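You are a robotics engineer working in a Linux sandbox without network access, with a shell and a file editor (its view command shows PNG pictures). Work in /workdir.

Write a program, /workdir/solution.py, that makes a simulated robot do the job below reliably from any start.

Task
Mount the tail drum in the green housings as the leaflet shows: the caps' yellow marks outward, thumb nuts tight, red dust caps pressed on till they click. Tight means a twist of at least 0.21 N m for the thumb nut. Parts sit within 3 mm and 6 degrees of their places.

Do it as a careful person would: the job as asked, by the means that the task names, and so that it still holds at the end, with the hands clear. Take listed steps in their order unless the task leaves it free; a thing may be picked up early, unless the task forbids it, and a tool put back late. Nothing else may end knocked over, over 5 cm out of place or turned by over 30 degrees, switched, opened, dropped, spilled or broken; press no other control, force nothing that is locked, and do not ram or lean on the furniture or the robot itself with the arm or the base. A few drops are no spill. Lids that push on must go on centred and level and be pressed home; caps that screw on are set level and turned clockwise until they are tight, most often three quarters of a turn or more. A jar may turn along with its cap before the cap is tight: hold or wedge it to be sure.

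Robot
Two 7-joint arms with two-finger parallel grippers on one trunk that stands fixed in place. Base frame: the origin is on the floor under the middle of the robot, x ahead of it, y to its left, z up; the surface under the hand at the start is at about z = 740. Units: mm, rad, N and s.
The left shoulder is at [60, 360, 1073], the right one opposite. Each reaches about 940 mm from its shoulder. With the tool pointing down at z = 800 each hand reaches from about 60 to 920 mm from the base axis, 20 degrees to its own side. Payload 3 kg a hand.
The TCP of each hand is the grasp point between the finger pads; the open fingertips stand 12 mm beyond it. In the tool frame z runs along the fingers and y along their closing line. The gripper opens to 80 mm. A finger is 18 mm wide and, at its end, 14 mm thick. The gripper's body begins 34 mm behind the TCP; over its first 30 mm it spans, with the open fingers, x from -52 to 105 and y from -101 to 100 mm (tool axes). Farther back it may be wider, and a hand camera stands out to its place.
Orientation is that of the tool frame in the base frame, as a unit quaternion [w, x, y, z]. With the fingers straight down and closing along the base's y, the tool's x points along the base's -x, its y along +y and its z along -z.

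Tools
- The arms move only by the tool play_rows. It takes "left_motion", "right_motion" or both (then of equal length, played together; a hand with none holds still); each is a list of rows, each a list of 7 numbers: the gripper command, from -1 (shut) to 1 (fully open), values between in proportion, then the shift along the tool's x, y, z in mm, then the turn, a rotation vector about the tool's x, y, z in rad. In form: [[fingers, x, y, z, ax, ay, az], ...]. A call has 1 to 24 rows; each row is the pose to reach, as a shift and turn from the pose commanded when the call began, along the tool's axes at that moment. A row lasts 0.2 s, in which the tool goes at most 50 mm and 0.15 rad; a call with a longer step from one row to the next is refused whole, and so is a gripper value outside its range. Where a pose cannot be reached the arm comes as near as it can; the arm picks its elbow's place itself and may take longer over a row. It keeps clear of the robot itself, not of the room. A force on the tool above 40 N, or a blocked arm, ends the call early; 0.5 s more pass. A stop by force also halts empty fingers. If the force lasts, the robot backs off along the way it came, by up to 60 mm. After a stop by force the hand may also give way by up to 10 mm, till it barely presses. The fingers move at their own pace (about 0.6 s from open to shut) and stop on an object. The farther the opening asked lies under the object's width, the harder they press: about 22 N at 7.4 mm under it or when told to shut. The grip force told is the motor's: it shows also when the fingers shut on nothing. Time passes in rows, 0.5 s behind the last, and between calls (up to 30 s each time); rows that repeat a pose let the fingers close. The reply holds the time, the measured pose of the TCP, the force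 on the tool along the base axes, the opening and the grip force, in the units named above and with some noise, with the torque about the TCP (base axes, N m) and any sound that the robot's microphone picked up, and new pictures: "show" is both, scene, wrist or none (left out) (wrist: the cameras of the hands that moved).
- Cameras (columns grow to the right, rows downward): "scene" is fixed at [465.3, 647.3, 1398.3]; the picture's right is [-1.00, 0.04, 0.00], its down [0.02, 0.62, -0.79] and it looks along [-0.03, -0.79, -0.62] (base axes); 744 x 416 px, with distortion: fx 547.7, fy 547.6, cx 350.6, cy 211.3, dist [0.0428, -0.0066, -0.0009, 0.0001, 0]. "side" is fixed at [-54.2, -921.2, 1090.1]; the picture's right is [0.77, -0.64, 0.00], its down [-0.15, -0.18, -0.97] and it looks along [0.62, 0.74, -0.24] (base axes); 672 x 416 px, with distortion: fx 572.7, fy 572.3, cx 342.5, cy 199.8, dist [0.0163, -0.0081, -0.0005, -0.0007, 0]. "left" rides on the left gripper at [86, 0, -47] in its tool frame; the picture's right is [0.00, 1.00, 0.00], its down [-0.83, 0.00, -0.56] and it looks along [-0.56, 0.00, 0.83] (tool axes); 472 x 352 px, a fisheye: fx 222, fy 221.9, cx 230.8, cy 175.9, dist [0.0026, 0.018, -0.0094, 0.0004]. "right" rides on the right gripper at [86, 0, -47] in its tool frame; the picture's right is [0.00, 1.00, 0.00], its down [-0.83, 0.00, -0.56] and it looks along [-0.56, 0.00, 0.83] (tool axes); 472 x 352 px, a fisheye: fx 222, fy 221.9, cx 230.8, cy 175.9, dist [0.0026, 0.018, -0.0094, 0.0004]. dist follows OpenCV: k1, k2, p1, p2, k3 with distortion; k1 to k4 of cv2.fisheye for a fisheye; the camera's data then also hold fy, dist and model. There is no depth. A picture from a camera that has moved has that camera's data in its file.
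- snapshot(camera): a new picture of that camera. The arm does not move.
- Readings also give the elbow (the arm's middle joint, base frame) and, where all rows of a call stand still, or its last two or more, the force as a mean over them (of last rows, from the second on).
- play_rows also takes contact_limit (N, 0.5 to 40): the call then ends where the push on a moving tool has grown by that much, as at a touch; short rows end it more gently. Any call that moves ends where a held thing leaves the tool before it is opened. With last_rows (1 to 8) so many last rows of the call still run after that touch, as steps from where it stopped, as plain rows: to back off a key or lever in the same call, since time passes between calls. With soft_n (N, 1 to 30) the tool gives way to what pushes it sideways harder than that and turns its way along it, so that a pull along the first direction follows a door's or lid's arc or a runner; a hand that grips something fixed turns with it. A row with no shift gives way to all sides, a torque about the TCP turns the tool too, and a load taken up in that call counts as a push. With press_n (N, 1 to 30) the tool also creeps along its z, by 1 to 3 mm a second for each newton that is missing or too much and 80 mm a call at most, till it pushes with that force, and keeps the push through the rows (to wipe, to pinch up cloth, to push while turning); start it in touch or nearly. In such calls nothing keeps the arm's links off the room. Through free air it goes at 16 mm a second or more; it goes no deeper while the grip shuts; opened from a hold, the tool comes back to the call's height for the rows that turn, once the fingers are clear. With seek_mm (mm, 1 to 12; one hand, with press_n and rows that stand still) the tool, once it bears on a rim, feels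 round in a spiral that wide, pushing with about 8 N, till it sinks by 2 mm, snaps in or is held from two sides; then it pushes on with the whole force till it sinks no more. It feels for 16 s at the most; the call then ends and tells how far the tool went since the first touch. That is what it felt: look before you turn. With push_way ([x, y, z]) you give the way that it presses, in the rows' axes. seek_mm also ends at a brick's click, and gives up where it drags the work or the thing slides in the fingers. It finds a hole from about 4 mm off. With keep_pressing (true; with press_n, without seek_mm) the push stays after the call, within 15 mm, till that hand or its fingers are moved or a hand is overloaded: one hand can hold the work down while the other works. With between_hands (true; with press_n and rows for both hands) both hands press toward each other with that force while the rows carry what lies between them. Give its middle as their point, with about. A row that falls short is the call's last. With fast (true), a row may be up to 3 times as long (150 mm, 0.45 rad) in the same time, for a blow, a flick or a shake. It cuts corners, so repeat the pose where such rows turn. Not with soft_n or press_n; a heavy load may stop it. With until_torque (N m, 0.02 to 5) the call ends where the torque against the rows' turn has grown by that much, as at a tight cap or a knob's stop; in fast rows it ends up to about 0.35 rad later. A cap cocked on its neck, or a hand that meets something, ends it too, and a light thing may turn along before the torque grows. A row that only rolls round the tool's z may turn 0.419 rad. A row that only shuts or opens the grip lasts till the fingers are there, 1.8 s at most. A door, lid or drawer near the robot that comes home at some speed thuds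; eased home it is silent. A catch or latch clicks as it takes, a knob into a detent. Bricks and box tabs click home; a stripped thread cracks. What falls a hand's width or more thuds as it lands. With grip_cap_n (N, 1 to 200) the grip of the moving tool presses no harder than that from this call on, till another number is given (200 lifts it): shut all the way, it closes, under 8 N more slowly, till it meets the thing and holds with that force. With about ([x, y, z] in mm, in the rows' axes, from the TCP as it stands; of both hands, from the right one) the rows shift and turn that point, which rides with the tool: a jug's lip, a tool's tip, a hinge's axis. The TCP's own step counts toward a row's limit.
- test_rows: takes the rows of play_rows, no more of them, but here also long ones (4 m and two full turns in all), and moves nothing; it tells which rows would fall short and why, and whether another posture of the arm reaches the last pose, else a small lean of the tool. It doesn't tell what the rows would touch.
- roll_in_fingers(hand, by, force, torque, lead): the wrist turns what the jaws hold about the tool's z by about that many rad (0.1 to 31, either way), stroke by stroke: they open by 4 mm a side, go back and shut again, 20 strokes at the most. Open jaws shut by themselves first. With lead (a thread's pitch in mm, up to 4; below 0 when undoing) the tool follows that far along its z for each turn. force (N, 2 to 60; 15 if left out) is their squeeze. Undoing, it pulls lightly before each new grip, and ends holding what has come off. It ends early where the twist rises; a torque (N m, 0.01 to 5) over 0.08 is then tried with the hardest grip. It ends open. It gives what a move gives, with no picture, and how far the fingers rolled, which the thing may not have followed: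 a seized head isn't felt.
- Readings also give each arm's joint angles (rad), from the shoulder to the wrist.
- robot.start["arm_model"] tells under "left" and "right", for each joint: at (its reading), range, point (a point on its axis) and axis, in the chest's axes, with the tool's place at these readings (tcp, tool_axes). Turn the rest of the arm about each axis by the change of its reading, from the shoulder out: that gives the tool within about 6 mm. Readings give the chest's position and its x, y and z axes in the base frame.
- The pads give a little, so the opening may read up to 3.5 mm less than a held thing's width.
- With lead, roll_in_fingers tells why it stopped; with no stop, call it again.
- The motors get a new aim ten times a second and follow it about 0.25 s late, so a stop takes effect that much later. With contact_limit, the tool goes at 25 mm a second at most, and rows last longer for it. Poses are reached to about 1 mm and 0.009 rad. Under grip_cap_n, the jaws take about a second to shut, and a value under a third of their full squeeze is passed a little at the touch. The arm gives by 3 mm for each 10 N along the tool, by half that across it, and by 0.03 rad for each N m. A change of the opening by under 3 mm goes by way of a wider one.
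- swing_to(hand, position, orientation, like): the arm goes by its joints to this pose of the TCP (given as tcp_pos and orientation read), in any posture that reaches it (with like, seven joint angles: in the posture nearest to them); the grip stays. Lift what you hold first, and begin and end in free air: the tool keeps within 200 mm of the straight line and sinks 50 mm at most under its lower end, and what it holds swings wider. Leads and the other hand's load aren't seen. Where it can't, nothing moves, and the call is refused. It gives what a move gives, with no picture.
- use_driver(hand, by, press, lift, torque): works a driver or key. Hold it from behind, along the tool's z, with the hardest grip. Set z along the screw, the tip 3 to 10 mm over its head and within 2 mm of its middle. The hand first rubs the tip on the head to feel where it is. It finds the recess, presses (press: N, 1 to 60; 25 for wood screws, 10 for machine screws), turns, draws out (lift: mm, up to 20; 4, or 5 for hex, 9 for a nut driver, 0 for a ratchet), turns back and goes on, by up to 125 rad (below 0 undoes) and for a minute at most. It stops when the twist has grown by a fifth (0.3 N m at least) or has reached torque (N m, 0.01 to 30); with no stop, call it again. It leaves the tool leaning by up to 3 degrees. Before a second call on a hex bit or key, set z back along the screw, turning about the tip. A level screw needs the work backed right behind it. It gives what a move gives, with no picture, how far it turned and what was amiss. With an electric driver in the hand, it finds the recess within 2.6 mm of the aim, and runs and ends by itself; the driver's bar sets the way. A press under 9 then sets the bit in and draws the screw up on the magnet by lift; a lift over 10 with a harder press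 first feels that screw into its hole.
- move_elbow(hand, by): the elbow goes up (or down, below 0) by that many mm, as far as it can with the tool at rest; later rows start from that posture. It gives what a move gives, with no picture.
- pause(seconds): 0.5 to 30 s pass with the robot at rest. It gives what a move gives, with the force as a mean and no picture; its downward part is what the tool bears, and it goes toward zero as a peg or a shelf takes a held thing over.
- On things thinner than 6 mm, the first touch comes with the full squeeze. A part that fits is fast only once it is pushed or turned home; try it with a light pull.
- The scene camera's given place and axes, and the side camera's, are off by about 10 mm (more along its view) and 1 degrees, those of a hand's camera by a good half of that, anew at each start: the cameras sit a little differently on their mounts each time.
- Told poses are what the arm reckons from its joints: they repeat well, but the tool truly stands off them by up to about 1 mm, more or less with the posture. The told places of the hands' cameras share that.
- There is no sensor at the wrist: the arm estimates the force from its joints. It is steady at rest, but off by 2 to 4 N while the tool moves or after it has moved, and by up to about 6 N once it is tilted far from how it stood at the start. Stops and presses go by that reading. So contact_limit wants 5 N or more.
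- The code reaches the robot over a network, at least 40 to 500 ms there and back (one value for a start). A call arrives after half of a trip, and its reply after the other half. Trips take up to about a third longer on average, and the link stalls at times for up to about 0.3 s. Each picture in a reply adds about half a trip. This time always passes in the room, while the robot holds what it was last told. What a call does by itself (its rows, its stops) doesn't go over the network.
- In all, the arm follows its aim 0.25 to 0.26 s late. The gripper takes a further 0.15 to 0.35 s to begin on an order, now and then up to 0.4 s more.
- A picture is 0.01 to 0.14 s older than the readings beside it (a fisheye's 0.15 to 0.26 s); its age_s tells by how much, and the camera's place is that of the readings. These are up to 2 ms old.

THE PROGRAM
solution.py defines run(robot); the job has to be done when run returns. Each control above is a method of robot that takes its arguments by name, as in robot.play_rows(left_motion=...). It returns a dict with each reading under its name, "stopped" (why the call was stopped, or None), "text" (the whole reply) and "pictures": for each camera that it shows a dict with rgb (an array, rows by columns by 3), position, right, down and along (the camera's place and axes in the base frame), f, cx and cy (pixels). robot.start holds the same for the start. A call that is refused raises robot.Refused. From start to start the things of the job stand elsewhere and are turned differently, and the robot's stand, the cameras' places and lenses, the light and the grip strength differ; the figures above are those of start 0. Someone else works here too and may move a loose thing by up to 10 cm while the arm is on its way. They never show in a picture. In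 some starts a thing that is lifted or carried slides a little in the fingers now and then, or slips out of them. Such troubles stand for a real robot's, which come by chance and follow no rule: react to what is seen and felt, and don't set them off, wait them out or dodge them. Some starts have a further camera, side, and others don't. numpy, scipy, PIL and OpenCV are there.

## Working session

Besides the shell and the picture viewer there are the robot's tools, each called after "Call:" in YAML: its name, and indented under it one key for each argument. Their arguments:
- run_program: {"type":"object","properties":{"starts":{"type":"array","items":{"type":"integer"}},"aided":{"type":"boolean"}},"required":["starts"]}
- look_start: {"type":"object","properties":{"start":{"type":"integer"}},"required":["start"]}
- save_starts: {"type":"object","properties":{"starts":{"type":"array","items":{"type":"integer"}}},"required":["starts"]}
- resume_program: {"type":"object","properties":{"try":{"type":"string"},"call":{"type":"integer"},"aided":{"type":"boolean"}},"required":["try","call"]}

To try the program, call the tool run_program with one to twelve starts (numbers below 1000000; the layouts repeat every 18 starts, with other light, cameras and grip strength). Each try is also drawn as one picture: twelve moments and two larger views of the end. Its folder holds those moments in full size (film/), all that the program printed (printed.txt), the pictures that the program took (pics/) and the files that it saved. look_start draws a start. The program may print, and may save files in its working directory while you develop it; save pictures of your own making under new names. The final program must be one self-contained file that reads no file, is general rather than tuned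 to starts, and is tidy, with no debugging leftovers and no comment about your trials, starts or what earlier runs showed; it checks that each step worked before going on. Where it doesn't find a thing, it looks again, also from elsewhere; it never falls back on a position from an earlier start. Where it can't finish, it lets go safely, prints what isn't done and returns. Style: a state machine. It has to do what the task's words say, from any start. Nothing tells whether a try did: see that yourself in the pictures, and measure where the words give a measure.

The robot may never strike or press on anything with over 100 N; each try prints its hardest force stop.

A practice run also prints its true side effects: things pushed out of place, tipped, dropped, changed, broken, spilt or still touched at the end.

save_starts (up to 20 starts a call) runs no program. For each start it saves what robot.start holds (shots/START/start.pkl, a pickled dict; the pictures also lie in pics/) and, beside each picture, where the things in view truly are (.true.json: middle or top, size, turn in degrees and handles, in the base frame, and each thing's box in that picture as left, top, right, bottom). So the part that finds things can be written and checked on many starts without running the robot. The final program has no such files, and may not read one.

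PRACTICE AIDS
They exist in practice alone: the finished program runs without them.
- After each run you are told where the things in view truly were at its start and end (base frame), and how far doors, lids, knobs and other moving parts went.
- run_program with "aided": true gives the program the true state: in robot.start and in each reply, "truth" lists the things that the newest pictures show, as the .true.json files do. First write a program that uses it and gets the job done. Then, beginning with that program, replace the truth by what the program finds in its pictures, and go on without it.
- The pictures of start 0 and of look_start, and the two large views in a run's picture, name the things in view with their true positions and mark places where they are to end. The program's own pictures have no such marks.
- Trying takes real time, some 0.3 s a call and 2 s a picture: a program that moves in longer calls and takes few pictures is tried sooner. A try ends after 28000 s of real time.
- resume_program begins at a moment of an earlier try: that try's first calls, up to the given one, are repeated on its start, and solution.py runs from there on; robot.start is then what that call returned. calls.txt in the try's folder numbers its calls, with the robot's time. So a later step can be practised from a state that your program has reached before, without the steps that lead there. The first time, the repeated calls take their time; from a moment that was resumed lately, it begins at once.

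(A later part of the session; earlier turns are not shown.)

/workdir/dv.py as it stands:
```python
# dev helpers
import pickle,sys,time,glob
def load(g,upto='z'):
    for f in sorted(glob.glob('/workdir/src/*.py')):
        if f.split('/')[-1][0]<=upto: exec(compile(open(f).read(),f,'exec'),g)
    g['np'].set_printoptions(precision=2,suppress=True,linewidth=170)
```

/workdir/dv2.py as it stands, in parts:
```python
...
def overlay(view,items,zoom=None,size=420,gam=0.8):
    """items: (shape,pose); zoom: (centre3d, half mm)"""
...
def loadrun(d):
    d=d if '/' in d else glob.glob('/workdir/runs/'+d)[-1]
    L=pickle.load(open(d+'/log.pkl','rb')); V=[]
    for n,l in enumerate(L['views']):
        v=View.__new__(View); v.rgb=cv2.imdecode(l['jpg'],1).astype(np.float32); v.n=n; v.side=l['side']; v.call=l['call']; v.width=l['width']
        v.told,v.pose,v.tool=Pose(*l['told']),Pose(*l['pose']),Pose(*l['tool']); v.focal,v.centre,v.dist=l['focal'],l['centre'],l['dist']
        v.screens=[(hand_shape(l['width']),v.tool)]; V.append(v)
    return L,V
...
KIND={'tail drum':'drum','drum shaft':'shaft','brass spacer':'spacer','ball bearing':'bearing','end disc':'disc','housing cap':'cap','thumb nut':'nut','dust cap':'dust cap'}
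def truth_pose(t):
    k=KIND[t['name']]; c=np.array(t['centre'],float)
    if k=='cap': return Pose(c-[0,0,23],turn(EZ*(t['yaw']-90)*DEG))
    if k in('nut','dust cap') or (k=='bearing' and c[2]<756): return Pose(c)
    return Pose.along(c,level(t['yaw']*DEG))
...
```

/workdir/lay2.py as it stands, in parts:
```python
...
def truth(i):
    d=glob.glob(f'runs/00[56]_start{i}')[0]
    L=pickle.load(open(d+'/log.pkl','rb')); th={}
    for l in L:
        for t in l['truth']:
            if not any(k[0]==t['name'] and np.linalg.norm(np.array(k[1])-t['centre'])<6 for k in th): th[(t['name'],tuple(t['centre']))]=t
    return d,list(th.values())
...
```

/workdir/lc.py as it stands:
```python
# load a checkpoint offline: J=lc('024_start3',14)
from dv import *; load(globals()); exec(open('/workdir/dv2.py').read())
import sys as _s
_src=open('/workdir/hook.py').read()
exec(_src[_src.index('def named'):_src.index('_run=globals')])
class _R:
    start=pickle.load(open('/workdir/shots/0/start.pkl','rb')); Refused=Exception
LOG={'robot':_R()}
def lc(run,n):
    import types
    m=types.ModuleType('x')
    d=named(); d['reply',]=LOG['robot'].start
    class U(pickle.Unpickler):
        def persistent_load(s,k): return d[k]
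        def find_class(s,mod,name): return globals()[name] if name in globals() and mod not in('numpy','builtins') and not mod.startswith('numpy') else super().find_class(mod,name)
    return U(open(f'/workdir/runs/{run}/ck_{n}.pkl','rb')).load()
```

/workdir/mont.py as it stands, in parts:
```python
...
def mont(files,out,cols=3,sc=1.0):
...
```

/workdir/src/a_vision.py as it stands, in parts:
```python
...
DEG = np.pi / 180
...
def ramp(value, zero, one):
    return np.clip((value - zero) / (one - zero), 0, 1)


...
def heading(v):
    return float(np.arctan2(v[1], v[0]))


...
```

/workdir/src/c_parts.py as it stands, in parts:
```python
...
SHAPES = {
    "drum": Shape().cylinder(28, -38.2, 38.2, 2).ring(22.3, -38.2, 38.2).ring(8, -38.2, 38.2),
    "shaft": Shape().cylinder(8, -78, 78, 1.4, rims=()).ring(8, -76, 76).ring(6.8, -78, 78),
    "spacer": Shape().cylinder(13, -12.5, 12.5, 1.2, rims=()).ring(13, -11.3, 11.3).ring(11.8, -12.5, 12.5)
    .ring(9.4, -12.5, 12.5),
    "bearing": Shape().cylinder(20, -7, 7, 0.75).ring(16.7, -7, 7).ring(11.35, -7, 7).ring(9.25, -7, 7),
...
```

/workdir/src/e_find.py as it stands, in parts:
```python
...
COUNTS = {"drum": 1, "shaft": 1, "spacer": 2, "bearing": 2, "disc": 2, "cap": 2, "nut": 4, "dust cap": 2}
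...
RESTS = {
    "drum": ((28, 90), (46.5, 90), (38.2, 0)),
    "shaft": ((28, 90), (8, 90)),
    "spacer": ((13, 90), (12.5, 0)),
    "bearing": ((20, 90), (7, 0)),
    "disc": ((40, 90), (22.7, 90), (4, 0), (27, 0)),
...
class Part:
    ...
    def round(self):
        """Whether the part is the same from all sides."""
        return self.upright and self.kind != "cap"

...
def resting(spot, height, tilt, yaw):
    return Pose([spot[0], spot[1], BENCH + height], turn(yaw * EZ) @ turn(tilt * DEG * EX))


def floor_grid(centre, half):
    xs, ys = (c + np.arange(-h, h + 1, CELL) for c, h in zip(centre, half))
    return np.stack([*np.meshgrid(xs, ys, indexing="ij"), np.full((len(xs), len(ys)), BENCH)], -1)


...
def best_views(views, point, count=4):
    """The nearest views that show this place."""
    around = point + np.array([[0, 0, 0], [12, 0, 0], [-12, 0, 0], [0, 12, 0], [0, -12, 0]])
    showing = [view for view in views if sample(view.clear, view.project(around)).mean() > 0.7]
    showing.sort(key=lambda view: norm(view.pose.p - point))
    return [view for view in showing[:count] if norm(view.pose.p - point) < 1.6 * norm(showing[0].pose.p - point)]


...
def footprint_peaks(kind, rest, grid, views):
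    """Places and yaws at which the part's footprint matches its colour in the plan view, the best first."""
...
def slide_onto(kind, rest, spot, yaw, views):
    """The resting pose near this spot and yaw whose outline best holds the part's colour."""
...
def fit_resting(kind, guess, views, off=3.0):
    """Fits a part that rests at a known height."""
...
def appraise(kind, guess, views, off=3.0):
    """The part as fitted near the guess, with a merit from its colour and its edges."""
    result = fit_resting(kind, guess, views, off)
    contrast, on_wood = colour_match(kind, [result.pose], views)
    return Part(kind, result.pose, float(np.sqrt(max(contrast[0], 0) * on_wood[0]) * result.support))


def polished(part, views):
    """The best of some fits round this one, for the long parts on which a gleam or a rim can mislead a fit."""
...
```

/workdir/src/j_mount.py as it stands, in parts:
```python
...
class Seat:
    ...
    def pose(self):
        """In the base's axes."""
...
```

```bash
cd /workdir && cat > t7.py <<'EOF'
from dv import *; load(globals())
O=pickle.load(open('v/t6_0.pkl','rb'))+pickle.load(open('v/t6_1.pkl','rb'))
print(len(O))
for w in (0,0.5,0.8):
    print('w',w)
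    for kind,n in COUNTS.items():
        rows=[]
        for d,F in O:
            m=lambda c:np.sqrt(max(c[0]-(1-w)*c[1]-w*c[2],0)*ramp(c[3],0,.3))*c[4]
            t=sorted([m(c) for k,p,c,ok in F if k==kind and ok],reverse=True)+[0]*4
            f=max([(m(c),p) for k,p,c,ok in F if k==kind and not ok]+[(0,np.zeros(3))],key=lambda x:x[0])
            rows.append((t[n-1]-f[0],t[n-1],f[0],d[-2:],f[1].round().astype(int).tolist()))
        rows.sort()
        print('  %-8s'%kind,'min true %.2f med %.2f max false %.2f |'%(min(r[1] for r in rows),np.median([r[1] for r in rows]),max(r[2] for r in rows)),' '.join('%s:%.2f/%.2f%s'%(r[3],r[1],r[2],r[4] if w==0 else '') for r in rows[:4]))
EOF
python t7.py
```

```text
54
w 0
  drum     min true 0.52 med 0.68 max false 0.21 | 67:0.52/0.13[325, -177, 786] 86:0.59/0.20[224, 219, 786] 79:0.58/0.13[275, 133, 787] 29:0.66/0.20[222, 180, 768]
  shaft    min true 0.34 med 0.55 max false 0.44 | 83:0.44/0.38[343, -163, 748] 79:0.39/0.32[360, -138, 748] 52:0.52/0.44[378, -32, 748] 80:0.34/0.24[292, 209, 768]
  spacer   min true 0.40 med 0.53 max false 0.00 | 45:0.40/0.00[0, 0, 0] 84:0.41/0.00[0, 0, 0] 86:0.42/0.00[0, 0, 0] 67:0.44/0.00[0, 0, 0]
  bearing  min true 0.30 med 0.43 max false 0.23 | 57:0.31/0.22[582, -412, 760] 21:0.30/0.14[357, -415, 747] 75:0.32/0.14[347, -412, 760] 33:0.36/0.15[585, -420, 747]
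  disc     min true 0.50 med 0.61 max false 0.20 | 64:0.52/0.15[353, -320, 744] 36:0.54/0.14[400, 129, 744] 82:0.55/0.15[350, -320, 744] 45:0.61/0.20[357, -399, 744]
  cap      min true 0.00 med 0.56 max false 0.35 | 40:0.00/0.35[629, 177, 756] 54:0.00/0.31[688, -440, 756] 56:0.35/0.00[0, 0, 0] 36:0.35/0.00[0, 0, 0]
  nut      min true 0.41 med 0.56 max false 0.48 | 77:0.52/0.39[636, 265, 751] 54:0.65/0.48[699, -397, 751] 59:0.59/0.41[638, 265, 751] 36:0.56/0.38[697, -399, 751]
  dust cap min true 0.21 med 0.60 max false 0.19 | 21:0.21/0.15[422, -408, 747] 57:0.22/0.14[421, -409, 747] 75:0.35/0.17[422, -408, 747] 86:0.44/0.16[419, -557, 747]
w 0.5
  drum     min true 0.50 med 0.68 max false 0.14 | 67:0.50/0.08 86:0.57/0.12 79:0.57/0.08 21:0.60/0.08
  shaft    min true 0.34 med 0.54 max false 0.42 | 52:0.51/0.42 79:0.39/0.30 83:0.44/0.35 75:0.52/0.37
  spacer   min true 0.39 med 0.52 max false 0.00 | 45:0.39/0.00 84:0.41/0.00 86:0.42/0.00 82:0.42/0.00
  bearing  min true 0.29 med 0.42 max false 0.16 | 57:0.30/0.15 75:0.32/0.09 60:0.30/0.05 21:0.29/0.04
  disc     min true 0.50 med 0.61 max false 0.18 | 64:0.52/0.13 36:0.54/0.14 82:0.55/0.12 45:0.61/0.18
  cap      min true 0.00 med 0.55 max false 0.35 | 40:0.00/0.35 54:0.00/0.31 56:0.35/0.00 36:0.35/0.00
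  nut      min true 0.40 med 0.56 max false 0.47 | 77:0.52/0.37 54:0.65/0.47 36:0.56/0.36 59:0.59/0.39
  dust cap min true 0.21 med 0.60 max false 0.12 | 21:0.21/0.09 57:0.22/0.09 75:0.35/0.11 86:0.44/0.11
w 0.8
  drum     min true 0.50 med 0.67 max false 0.08 | 67:0.50/0.02 35:0.52/0.00 86:0.56/0.04 79:0.57/0.04
  shaft    min true 0.34 med 0.54 max false 0.40 | 52:0.50/0.40 79:0.39/0.28 83:0.44/0.33 75:0.52/0.36
  spacer   min true 0.39 med 0.52 max false 0.00 | 45:0.39/0.00 82:0.40/0.00 84:0.41/0.00 86:0.42/0.00
  bearing  min true 0.24 med 0.42 max false 0.08 | 57:0.30/0.08 20:0.24/0.00 56:0.25/0.00 60:0.25/0.00
  disc     min true 0.50 med 0.61 max false 0.17 | 36:0.54/0.14 64:0.52/0.11 45:0.61/0.17 82:0.55/0.10
  cap      min true 0.00 med 0.55 max false 0.35 | 40:0.00/0.35 54:0.00/0.31 56:0.35/0.00 36:0.35/0.00
  nut      min true 0.40 med 0.56 max false 0.46 | 77:0.52/0.36 54:0.65/0.46 36:0.56/0.35 59:0.59/0.38
  dust cap min true 0.21 med 0.60 max false 0.09 | 57:0.22/0.03 21:0.21/0.00 75:0.35/0.04 86:0.44/0.06
```

```bash
cd /workdir && cat > t8.py <<'EOF'
exec(open('/workdir/lc.py').read())
TR=pickle.load(open('/workdir/v/truth.pkl','rb'))
ims=[]
for run,kind,near_ in (('059_start80','shaft',(414,-109)),('027_start40','cap',(629,177)),('046_start54','cap',(688,-440)),('046_start56','cap',None)):
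    L,V=loadrun(run); N=[n for n in L['notes'] if n[0]=='base' and len(n[1])>2]
    n=[n for n in N if min(n[1])>=17][0]; k=18 if max(n[1])<26 else 20; W=V[k:k+8]
    T=[truth_pose(t) for t in TR[int(run[-2:])%18] if KIND.get(t['name'])==kind]
    for tp in T:
        near=best_views(W,tp.p); a=appraise(kind,tp,near); r=fit_resting(kind,tp,near)
        print(run,'true',tp.p,round(heading(tp.R[:,0])/DEG),'merit %.2f sup %.2f'%(a.merit,r.support),[v.n for v in near],a.pose.p)
        for rest in RESTS[kind]:
            for spot,yaw in footprint_peaks(kind,rest,floor_grid(tp.p[:2],(90,90)),W)[:2]:
                s,c=slide_onto(kind,rest,spot,yaw,near); b=appraise(kind,s,near); b0=appraise(kind,resting(spot,*rest,yaw),near); pb=polished(b,near)
                print('    ',rest,spot[:2],round(yaw/DEG),'peak %.2f'%b0.merit,'slid',s.p[:2],round(heading(s.R[:,0])/DEG),'%.2f'%b.merit,b.pose.p[:2],'pol %.2f'%pb.merit)
        if a.merit<0.5: ims+=[overlay(v,[(SHAPES[kind],a.pose)],(tp.p,90),300) for v in near[:3]]
mont(ims,'/workdir/v/a.png',6)
EOF
python t8.py
```

```text
059_start80 true [ 414. -109.  768.] -1 merit 0.49 sup 0.59 [19, 21, 24, 22] [ 414.63 -109.99  767.9 ]
     (28, 90) [ 414. -109.] 0 peak 0.49 slid [ 412.2 -110.2] -2 0.34 [ 411.04 -110.38] pol 0.34
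     (28, 90) [414. -31.] 0 peak 0.16 slid [411.9 -38.5] 0 0.20 [414.91 -41.71] pol 0.21
     (8, 90) [504. -19.] 7 peak 0.08 slid [498. -22.] -1 0.23 [498.81 -21.55] pol 0.24
     (8, 90) [501. -70.] 0 peak 0.26 slid [498.  -68.2] 0 0.26 [499.01 -67.26] pol 0.26
027_start40 true [625. 191. 740.] 31 merit 0.52 sup 0.71 [22, 20, 24, 18] [623.92 189.55 739.94]
     (0, 0) [622. 188.] 30 peak 0.52 slid [626.5 188. ] 38 0.35 [626.04 186.38] pol 0.35
     (0, 0) [535. 161.] 0 peak 0.01 slid [541.6 158.6] 12 0.03 [540.45 158.68] pol 0.03
     (16, 90) [631. 176.] 210 peak 0.32 slid [633.4 178.4] -150 0.31 [630.79 178.52] pol 0.31
     (16, 90) [619. 197.] 30 peak 0.29 slid [619.  198.5] 32 0.29 [620.38 196.21] pol 0.29
027_start40 true [ 585. -391.  740.] -99 merit 0.58 sup 0.69 [23, 25, 21, 19] [ 582.69 -392.73  740.03]
     (0, 0) [ 579. -391.] 82 peak 0.58 slid [ 586.5 -391.6] 80 0.58 [ 582.79 -392.78] pol 0.58
     (0, 0) [ 582. -301.] 90 peak 0.04 slid [ 584.4 -308.5] 98 0.07 [ 583.68 -310.6 ] pol 0.07
     (16, 90) [ 570. -391.] 82 peak 0.37 slid [ 569.1 -388.9] 80 0.37 [ 569.31 -389.69] pol 0.37
     (16, 90) [ 591. -394.] 262 peak 0.27 slid [ 594.  -393.1] -99 0.26 [ 591.02 -393.57] pol 0.26
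046_start54 true [602. 172. 740.] 7 merit 0.63 sup 0.78 [20, 22, 18, 21] [602.21 171.66 739.97]
     (0, 0) [599. 169.] 7 peak 0.63 slid [604.1 168.1] 2 0.63 [602.26 171.61] pol 0.63
     (0, 0) [512. 160.] 0 peak 0.08 slid [517.1 157. ] 16 0.09 [519.38 158.85] pol 0.09
     (16, 90) [605. 157.] 188 peak 0.35 slid [605.6 157. ] -173 0.35 [604.52 158.29] pol 0.35
     (16, 90) [602. 181.] 7 peak 0.32 slid [602. 181.] 7 0.32 [601.45 180.11] pol 0.32
046_start54 true [ 700. -442.  740.] 76 merit 0.57 sup 0.77 [23, 21, 25, 22] [ 700.9  -441.81  739.99]
     (0, 0) [ 700. -442.] 75 peak 0.57 slid [ 706.  -440.5] 81 0.57 [ 701.02 -441.77] pol 0.57
     (0, 0) [ 694. -532.] 90 peak 0.05 slid [ 691.6 -526.9] 78 0.05 [ 691.33 -523.04] pol 0.05
     (16, 90) [ 718. -445.] 255 peak 0.24 slid [ 717.4 -442. ] -99 0.26 [ 717.36 -444.25] pol 0.26
     (16, 90) [ 697. -439.] 75 peak 0.22 slid [ 692.8 -440.5] 81 0.29 [ 689.08 -440.03] pol 0.29
046_start56 true [675. 283. 740.] 83 merit 0.55 sup 0.73 [22, 20, 24, 18] [675.23 283.18 739.92]
     (0, 0) [675. 283.] 82 peak 0.55 slid [679.2 281.2] 74 0.35 [678.09 282.9 ] pol 0.35
     (0, 0) [669. 193.] 90 peak 0.03 slid [676.5 198.1] 82 0.05 [675.92 201.01] pol 0.05
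     (16, 90) [690. 280.] 262 peak 0.27 slid [690.  277.6] -98 0.26 [688.51 279.61] pol 0.26
     (16, 90) [669. 286.] 82 peak 0.28 slid [667.8 284.8] 82 0.28 [667.85 284.11] pol 0.28
046_start56 true [ 741. -217.  740.] -128 merit 0.65 sup 0.75 [23, 21, 25, 22] [ 741.96 -214.26  740.1 ]
     (0, 0) [ 738. -211.] 52 peak 0.57 slid [ 745.5 -216.1] 52 0.65 [ 742.11 -214.21] pol 0.65
     (0, 0) [ 762. -127.] 90 peak 0.04 slid [ 763.5 -134.5] 90 0.07 [ 764.6  -136.08] pol 0.07
     (16, 90) [ 750. -220.] 232 peak 0.29 slid [ 750.  -220.6] -128 0.29 [ 748.31 -218.78] pol 0.29
     (16, 90) [ 732. -205.] 52 peak 0.44 slid [ 729.9 -206.8] 52 0.45 [ 730.49 -205.38] pol 0.45
```

View /workdir/v/a.png

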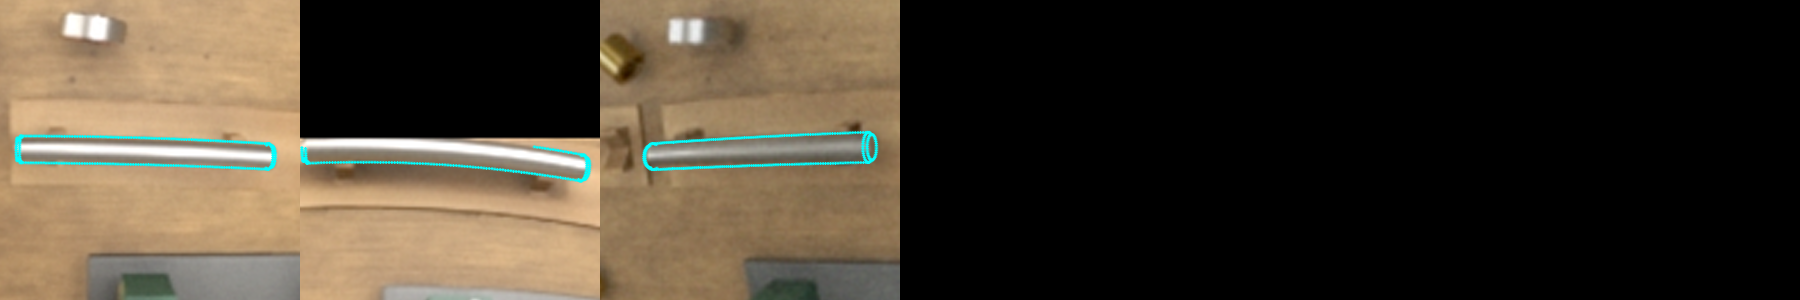

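```bash
cd /workdir; wc -l src/*.py; cat src/e_find.py
```

```text
   205 src/a_vision.py
   183 src/b_shapes.py
    77 src/c_parts.py
    88 src/d_calib.py
   236 src/e_find.py
   313 src/f_arm.py
   250 src/g_bench.py
   284 src/h_hands.py
   223 src/i_drum.py
   289 src/j_mount.py
   227 src/k_job.py
  2375 total


# ---------------------------------------------------------------- finding things

COUNTS = {"drum": 1, "shaft": 1, "spacer": 2, "bearing": 2, "disc": 2, "cap": 2, "nut": 4, "dust cap": 2}
TINTS = {"drum": "black", "shaft": "grey", "spacer": "brass", "bearing": "steel", "disc": "blue",
         "cap": "green", "nut": "brass", "dust cap": "red"}
# How a part can rest, as laid out or after a fall: the height of its origin, and its tilt from upright in degrees.
RESTS = {
    "drum": ((28, 90), (46.5, 90), (38.2, 0)),
    "shaft": ((28, 90), (8, 90)),
    "spacer": ((13, 90), (12.5, 0)),
    "bearing": ((20, 90), (7, 0)),
    "disc": ((40, 90), (22.7, 90), (4, 0), (27, 0)),
    "cap": ((0, 0), (16, 90)),
    "nut": ((7.5, 0), (11, 41), (14, 90), (7.5, 180)),
    "dust cap": ((8, 0), (7, 90)),
}
STANDING = ("cap", "nut", "dust cap")
YAW_TRIES = {"spacer": 5, "bearing": 5, "nut": 10, "dust cap": 10}   # for parts whose outline hardly shows their yaw
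CELL = 3.0
FAN = np.array([level(angle) for angle in np.arange(20) * np.pi / 10])


@dataclass(eq=False)
class Part:
    """A part of the kit where it was last seen; it is in doubt if it may have come to rest in another way."""
    kind: str
    pose: Pose
    merit: float = 1.0
    in_doubt: bool = False
    good_sight: float = 0.3     # the merit with which one close view is enough

    @property
    def shape(self):
        return SHAPES[self.kind]

    @property
    def tilt(self):
        return np.arccos(np.clip(self.pose.axis[2], -1, 1)) / DEG

    @property
    def upright(self):
        """Whether the part's axis is upright, either way up."""
        return abs(self.tilt - 90) > 60

    @property
    def round(self):
        """Whether the part is the same from all sides."""
        return self.upright and self.kind != "cap"

    @property
    def fallen(self):
        """Whether the part lies so that a hand from above cannot take it as it has to be mounted."""
        return self.upright if self.kind in ("drum", "disc") else self.kind in STANDING and self.tilt > 30


def resting(spot, height, tilt, yaw):
    return Pose([spot[0], spot[1], BENCH + height], turn(yaw * EZ) @ turn(tilt * DEG * EX))


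def floor_grid(centre, half):
    xs, ys = (c + np.arange(-h, h + 1, CELL) for c, h in zip(centre, half))
    return np.stack([*np.meshgrid(xs, ys, indexing="ij"), np.full((len(xs), len(ys)), BENCH)], -1)


def plan_view(views, points, tints):
    """The tints at the points as the views agree on them, the nearer views counting more."""
    total, weights = np.zeros((*points.shape[:-1], len(tints))), np.full(points.shape[:-1], 1e-3)
    for view in views:
        pixels = view.project(points)
        weight = sample(view.clear, pixels) * (250 / np.linalg.norm(points - view.pose.p, axis=-1).clip(200)) ** 4
        total += weight[..., None] * np.stack([sample(view.tints[tint], pixels) for tint in tints], -1)
        weights += weight
    return np.moveaxis(total / weights[..., None], -1, 0).astype(np.float32)


def best_views(views, point, count=4):
    """The nearest views that show this place."""
    around = point + np.array([[0, 0, 0], [12, 0, 0], [-12, 0, 0], [0, 12, 0], [0, -12, 0]])
    showing = [view for view in views if sample(view.clear, view.project(around)).mean() > 0.7]
    showing.sort(key=lambda view: norm(view.pose.p - point))
    return [view for view in showing[:count] if norm(view.pose.p - point) < 1.6 * norm(showing[0].pose.p - point)]


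def outline(pixels, margin):
    """Evenly spread points on the convex outline of each set of pixels, moved out by the margin."""
    corners = np.take_along_axis(pixels, (pixels @ FAN[:, :2].T).argmax(1)[..., None], 1) + margin * FAN[:, :2]
    corners = np.concatenate([corners, corners[:, :1]], 1)
    run = np.linalg.norm(np.diff(corners, axis=1, prepend=corners[:, :1]), axis=-1).cumsum(1)
    lanes = 2 * np.arange(len(pixels))[:, None]
    known, wanted = (run / run[:, -1:] + lanes).ravel(), np.arange(0.5, 40) / 40 + lanes
    return np.stack([np.interp(wanted, known, corners[..., k].ravel()) for k in (0, 1)], -1)


def colour_match(kind, poses, views):
    """For each pose: how much more of the part's colour lies in its outline than round it, and whether wood shows there."""
    points = np.array([pose(SHAPES[kind].core) for pose in poses])
    sums = np.zeros((5, len(poses)))
    for view in views:
        pixels = view.project(points)
        around = outline(pixels, 1.5 + 3 * view.focal[0] / norm(view.pose.p - poses[0].p))
        inner, outer = sample(view.clear, pixels), sample(view.clear, around)
        own = view.tints[TINTS[kind]]
        sums += [(sample(own, pixels) * inner).sum(1), inner.sum(1), (sample(own, around) * outer).sum(1),
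                 (sample(view.tints["wood"], around) * outer).sum(1), outer.sum(1)]
    return sums[0] / (sums[1] + 3) - sums[2] / (sums[4] + 1), ramp(sums[3] / (sums[4] + 1), 0, 0.3)


def has_yaw(kind, rest):
    return kind == "cap" or rest[1] % 180 > 0


def footprint_peaks(kind, rest, grid, views):
    """Places and yaws at which the part's footprint matches its colour in the plan view, the best first."""
    own = plan_view(views, grid + EZ * (rest[0] or FLANGE), [TINTS[kind]])[0]
    shape = SHAPES[kind]
    reach = CELL * (np.abs(shape.core).max() // CELL + 6)
    window = floor_grid((0, 0), (reach, reach)) + EZ * (rest[0] or FLANGE - 3)
    yaws, scores = np.arange(0, 360 if kind == "cap" else 180, 7.5) * DEG if has_yaw(kind, rest) else [0.0], []
    for yaw in yaws:
        gap = shape.gap(resting((0, 0), *rest, yaw).inv(window))
        inner, outer = ramp(gap, 1.5, -1.5), ramp(gap, 2, 5) * ramp(gap, 14, 11)
        scores.append(cv2.filter2D(own, -1, (inner / inner.sum() - outer / outer.sum()).astype(np.float32)))
    score, turned = np.max(scores, 0), np.argmax(scores, 0)
    peaks = map(tuple, np.argwhere((score == ndimage.maximum_filter(score, 9)) & (score > 0.12)))
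    return [(grid[peak], yaws[turned[peak]]) for peak in sorted(peaks, key=lambda peak: -score[peak])]


def slide_onto(kind, rest, spot, yaw, views):
    """The resting pose near this spot and yaw whose outline best holds the part's colour."""
    yaws = (0, -1, 1) if has_yaw(kind, rest) else (0,)
    moves = np.array(list(itertools.product((0, -1, 1), (0, -1, 1), yaws))) * [3, 3, 8 * DEG]
    state = np.array([spot[0], spot[1], yaw])
    for share in (1, 0.7, 0.5, 0.3):
        trials = state + moves * share
        poses = [resting(trial, *rest, trial[2]) for trial in trials]
        contrast, on_wood = colour_match(kind, poses, views)
        best = contrast.argmax()
        state = trials[best]
    return poses[best], contrast[best] * on_wood[best]


def marks_outward(pose, views):
    """The cap's pose, turned end for end if its yellow marks are on the other side."""
    strip = np.array([[x, 13.7, FLANGE] for x in (-54, -46, -38, -30, 30, 38, 46, 54)])
    options = [pose, Pose(pose.p, pose.R @ turn(np.pi * EZ))]
    return max(options, key=lambda option: plan_view(views, option(strip), ["brass"]).mean())


def fit_resting(kind, guess, views, off=3.0):
    """Fits a part that rests at a known height."""
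    if kind == "cap" and Part(kind, guess).upright:
        guess = marks_outward(guess, views)
    swing = 0.01 if Part(kind, guess).round else 2.5 * off
    reaches = [reach for reach in (9, 7, 5, 4, 3, 2, 1.5, 1.5) if reach < 2 * off]
    return fit(SHAPES[kind], guess, views, [off, off, 0.4, 0.3, 0.3, swing], reaches=reaches)


def appraise(kind, guess, views, off=3.0):
    """The part as fitted near the guess, with a merit from its colour and its edges."""
    result = fit_resting(kind, guess, views, off)
    contrast, on_wood = colour_match(kind, [result.pose], views)
    return Part(kind, result.pose, float(np.sqrt(max(contrast[0], 0) * on_wood[0]) * result.support))


def polished(part, views):
    """The best of some fits round this one, for the long parts on which a gleam or a rim can mislead a fit."""
    if part.kind not in ("drum", "shaft") or part.upright or part.merit < 0.15:
        return part
    across = np.cross(part.pose.axis, EZ)
    steps = [[*(5 * part.pose.axis), 0, 0, 0], [*(2.5 * across), 0, 0, 0], [0, 0, 0, 0, 0, 3 * DEG]]
    others = [appraise(part.kind, part.pose.nudged(sign * np.array(step)), views) for step in steps for sign in (-1, 1)]
    return max([part] + others, key=lambda seen: seen.merit)


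def find_parts(kind, views, centre, half, ignore=lambda spot: False):
    """Parts of one kind in a rectangle of the bench, the likeliest first."""
    grid, found = floor_grid(centre, half), []
    for rest in RESTS[kind]:
        trials = []
        for spot, yaw in [peak for peak in footprint_peaks(kind, rest, grid, views) if not ignore(peak[0])][:24]:
            near = best_views(views, spot + EZ * rest[0])
            if near:
                trials.append((*slide_onto(kind, rest, spot, yaw, near), yaw, near))
        for pose, colour, yaw, near in sorted(trials, key=lambda trial: -trial[1])[:2 * COUNTS[kind] + 4]:
            if colour > 0.1:
                others = range(1, YAW_TRIES.get(kind, 1) * has_yaw(kind, rest))
                guesses = [pose] + [slide_onto(kind, rest, pose.p, yaw + k * 36 * DEG, near)[0] for k in others]
                found += [polished(appraise(kind, guess, near), near) for guess in guesses]
    return distinct(found)


def distinct(parts):
    """The parts without the poorer of any two that would fill the same room."""
    kept = []
    for part in sorted(parts, key=lambda part: -part.merit):
        points = part.pose(part.shape.core)
        if not any(np.mean(other.shape.gap(other.pose.inv(points)) < 3) > 0.2 for other in kept):
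            kept.append(part)
    return kept


def best_pattern(views, grid, yaws, pattern):
    """The score and pose at which a pattern best matches the plan view; pattern(x, y) gives tints with their areas."""
    window, best = floor_grid((0, 0), (261, 261)), (0, None)
    plans = plan_view(views, grid, [tint for tint, _ in pattern(0, 0)])
    for yaw in yaws:
        x, y, _ = np.moveaxis(window @ turn(yaw * EZ), -1, 0)
        score = np.prod([cv2.filter2D(plan, -1, area.astype(np.float32) / area.sum())
                         for plan, (_, area) in zip(plans, pattern(x, np.abs(y)))], 0)
        if score.max() > best[0]:
            best = score.max(), Pose(grid.reshape(-1, 3)[score.argmax()], turn(yaw * EZ))
    return best


def find_base(views):
    """The base plate with its two housings, its y toward the robot's left."""
    score, place = best_pattern(views, floor_grid((550, 0), (400, 500)) + EZ * (AXIS_HEIGHT - 8), np.arange(-88, 90, 4) * DEG,
                                lambda x, y: [("green", (abs(x) < 58) & (abs(y - HOUSING_Y) < 16)), ("grey", (abs(x) < 45) & (y < 35))])
    if score < 0.3:
        return None
    near = best_views(views, place.p, 6)
    return fit(BASE, place.shifted(8 * EZ), near, [6, 6, 0.5, 0.2, 0.2, 4], reaches=(8, 6, 4, 3, 2, 1.5))


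def find_leaflet(views, base):
    """The pose of the leaflet that stands behind the base, or None."""
    def foot(x, y):
        return [("grey", (abs(x - 18) < 15) & (y < 205)), ("wood", (abs(x + 18) < 15) & (y < 205)),
                ("wood", (abs(x - 12) < 12) & (abs(y - 238) < 14))]
    score, place = best_pattern(views, floor_grid(base.p[:2] + [200, 0], (160, 400)), np.arange(-30, 31, 2) * DEG, foot)
    if score < 0.15:
        return None
    return fit(LEAFLET, place @ Pose(R=turn(LEAFLET_LEAN * EY)), views, [8, 12, 0.3, 0.1, 0.5, 2], place.R,
               reaches=(8, 6, 4, 3, 2)).pose
```

```bash
cd /workdir; cat t6.py; echo ------; cat t7.py; echo ------; cat t8.py; echo -----; cat build.py; ls
```

```text
# margins of the first survey:  t6.py PART(0/1) kinds
from dv import *; load(globals()); exec(open('/workdir/dv2.py').read())
def colour_match(kind, poses, views):
    points = np.array([pose(SHAPES[kind].core) for pose in poses])
    sums = np.zeros((6, len(poses)))
    for view in views:
        pixels = view.project(points)
        around = outline(pixels, 1.5 + 3 * view.focal[0] / norm(view.pose.p - poses[0].p))
        inner, outer = sample(view.clear, pixels), sample(view.clear, around)
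        own = view.tints[TINTS[kind]]
        o=sample(own, around) * outer
        worst=ndimage.uniform_filter1d(o,16,axis=1,mode='wrap').max(1)*40
        sums += [(sample(own, pixels) * inner).sum(1), inner.sum(1), o.sum(1),
                 (sample(view.tints["wood"], around) * outer).sum(1), outer.sum(1),worst]
    global LAST; LAST=(sums[0] / (sums[1] + 3))[0],(sums[2] / (sums[4] + 1))[0],(sums[5] / (sums[4] + 1))[0],(sums[3] / (sums[4] + 1))[0]
    return sums[0] / (sums[1] + 3) - sums[2] / (sums[4] + 1), ramp(sums[3] / (sums[4] + 1), 0, 0.3)
_ap=appraise
def appraise(kind,guess,views,off=3.0):
    p=_ap(kind,guess,views,off); p.c=LAST+(p.merit/(1e-9+np.sqrt(max(LAST[0]-LAST[1],0)*ramp(LAST[3],0,.3))),); return p
TR=pickle.load(open('/workdir/v/truth.pkl','rb'))
out=[]
ds=[d for p in('026','027','046','052','059') for d in sorted(glob.glob('/workdir/runs/%s_*'%p))][int(sys.argv[1])::2]
for d in ds:
    L,V=loadrun(d); N=[n for n in L['notes'] if n[0]=='base' and len(n[1])>2]
    n=[n for n in N if min(n[1])>=17][0]; k=18 if max(n[1])<26 else 20; W=V[k:k+8]
    B=Bench(Pose(*n[3])); B.leaflet=find_leaflet(W,B.base); t=time.time()
    F=distinct([p for kind in COUNTS for p in B.candidates(kind,W,B.base.p[:2]-[20,0],(335,500))])
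    T=[(KIND[t['name']],truth_pose(t)) for t in TR[int(d.split('start')[-1])%18] if t['name'] in KIND]
    out.append((d,[(p.kind,p.pose.p,p.c,any(k==p.kind and norm(q.p-p.pose.p)<8 for k,q in T)) for p in F]))
    print(d[-7:],'%.0fs'%(time.time()-t),flush=True)
    pickle.dump(out,open('/workdir/v/t6_%s.pkl'%sys.argv[1],'wb'))
------
from dv import *; load(globals())
O=pickle.load(open('v/t6_0.pkl','rb'))+pickle.load(open('v/t6_1.pkl','rb'))
print(len(O))
for w in (0,0.5,0.8):
    print('w',w)
    for kind,n in COUNTS.items():
        rows=[]
        for d,F in O:
            m=lambda c:np.sqrt(max(c[0]-(1-w)*c[1]-w*c[2],0)*ramp(c[3],0,.3))*c[4]
            t=sorted([m(c) for k,p,c,ok in F if k==kind and ok],reverse=True)+[0]*4
            f=max([(m(c),p) for k,p,c,ok in F if k==kind and not ok]+[(0,np.zeros(3))],key=lambda x:x[0])
            rows.append((t[n-1]-f[0],t[n-1],f[0],d[-2:],f[1].round().astype(int).tolist()))
        rows.sort()
        print('  %-8s'%kind,'min true %.2f med %.2f max false %.2f |'%(min(r[1] for r in rows),np.median([r[1] for r in rows]),max(r[2] for r in rows)),' '.join('%s:%.2f/%.2f%s'%(r[3],r[1],r[2],r[4] if w==0 else '') for r in rows[:4]))
------
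exec(open('/workdir/lc.py').read())
TR=pickle.load(open('/workdir/v/truth.pkl','rb'))
ims=[]
for run,kind,near_ in (('059_start80','shaft',(414,-109)),('027_start40','cap',(629,177)),('046_start54','cap',(688,-440)),('046_start56','cap',None)):
    L,V=loadrun(run); N=[n for n in L['notes'] if n[0]=='base' and len(n[1])>2]
    n=[n for n in N if min(n[1])>=17][0]; k=18 if max(n[1])<26 else 20; W=V[k:k+8]
    T=[truth_pose(t) for t in TR[int(run[-2:])%18] if KIND.get(t['name'])==kind]
    for tp in T:
        near=best_views(W,tp.p); a=appraise(kind,tp,near); r=fit_resting(kind,tp,near)
        print(run,'true',tp.p,round(heading(tp.R[:,0])/DEG),'merit %.2f sup %.2f'%(a.merit,r.support),[v.n for v in near],a.pose.p)
        for rest in RESTS[kind]:
            for spot,yaw in footprint_peaks(kind,rest,floor_grid(tp.p[:2],(90,90)),W)[:2]:
                s,c=slide_onto(kind,rest,spot,yaw,near); b=appraise(kind,s,near); b0=appraise(kind,resting(spot,*rest,yaw),near); pb=polished(b,near)
                print('    ',rest,spot[:2],round(yaw/DEG),'peak %.2f'%b0.merit,'slid',s.p[:2],round(heading(s.R[:,0])/DEG),'%.2f'%b.merit,b.pose.p[:2],'pol %.2f'%pb.merit)
        if a.merit<0.5: ims+=[overlay(v,[(SHAPES[kind],a.pose)],(tp.p,90),300) for v in near[:3]]
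mont(ims,'/workdir/v/a.png',6)
-----
import glob,sys
# build.py [extra dev files...]  -> solution.py ; 'final' leaves the dev hooks out
args=sys.argv[1:]
upto='z'
if args and len(args[0])==1: upto=args.pop(0)
s=''.join(open(f).read() for f in sorted(glob.glob('/workdir/src/*.py')) if f.split('/')[-1][0]<=upto)
for a in args: s+='\n\n'+open(a).read()
open('/workdir/solution.py','w').write(s); compile(s,'solution.py','exec'); print(len(s.splitlines()),'lines')
ba0.py
base0.py
br.py
build.py
cal1.py
cfg.py
cfg1.py
dev.py
dv.py
dv2.py
e.py
e1.py
e2.py
e3.py
e4.py
ed.py
exp0.py
exp1.py
exp10.py
exp11.py
exp12.py
exp13.py
exp14.py
exp2.py
exp3.py
exp4.py
exp5.py
exp6.py
exp7.py
exp9.py
hook.py
kin.py
lay.py
lay2.py
lc.py
m1.py
m2.py
m3.py
m4.py
m5.py
m6.py
m7.py
mkcfg.py
mont.py
ortho.py
pics
plan.py
q.py
runs
s1.py
s2.py
s3.py
sh.py
shots
showlog.py
solution.py
src
src_bak1
src_bak2
src_bak3
src_bak4
src_bak5
src_bak6
src_bak7
src_bak8
src_bak9
start0
t1.py
t2.py
t3.py
t5.py
t6.py
t7.py
t8.py
td.py
td.sh
td2.py
tg.py
tmp1.py
tmp2.py
ts.py
v
vis0.py
```

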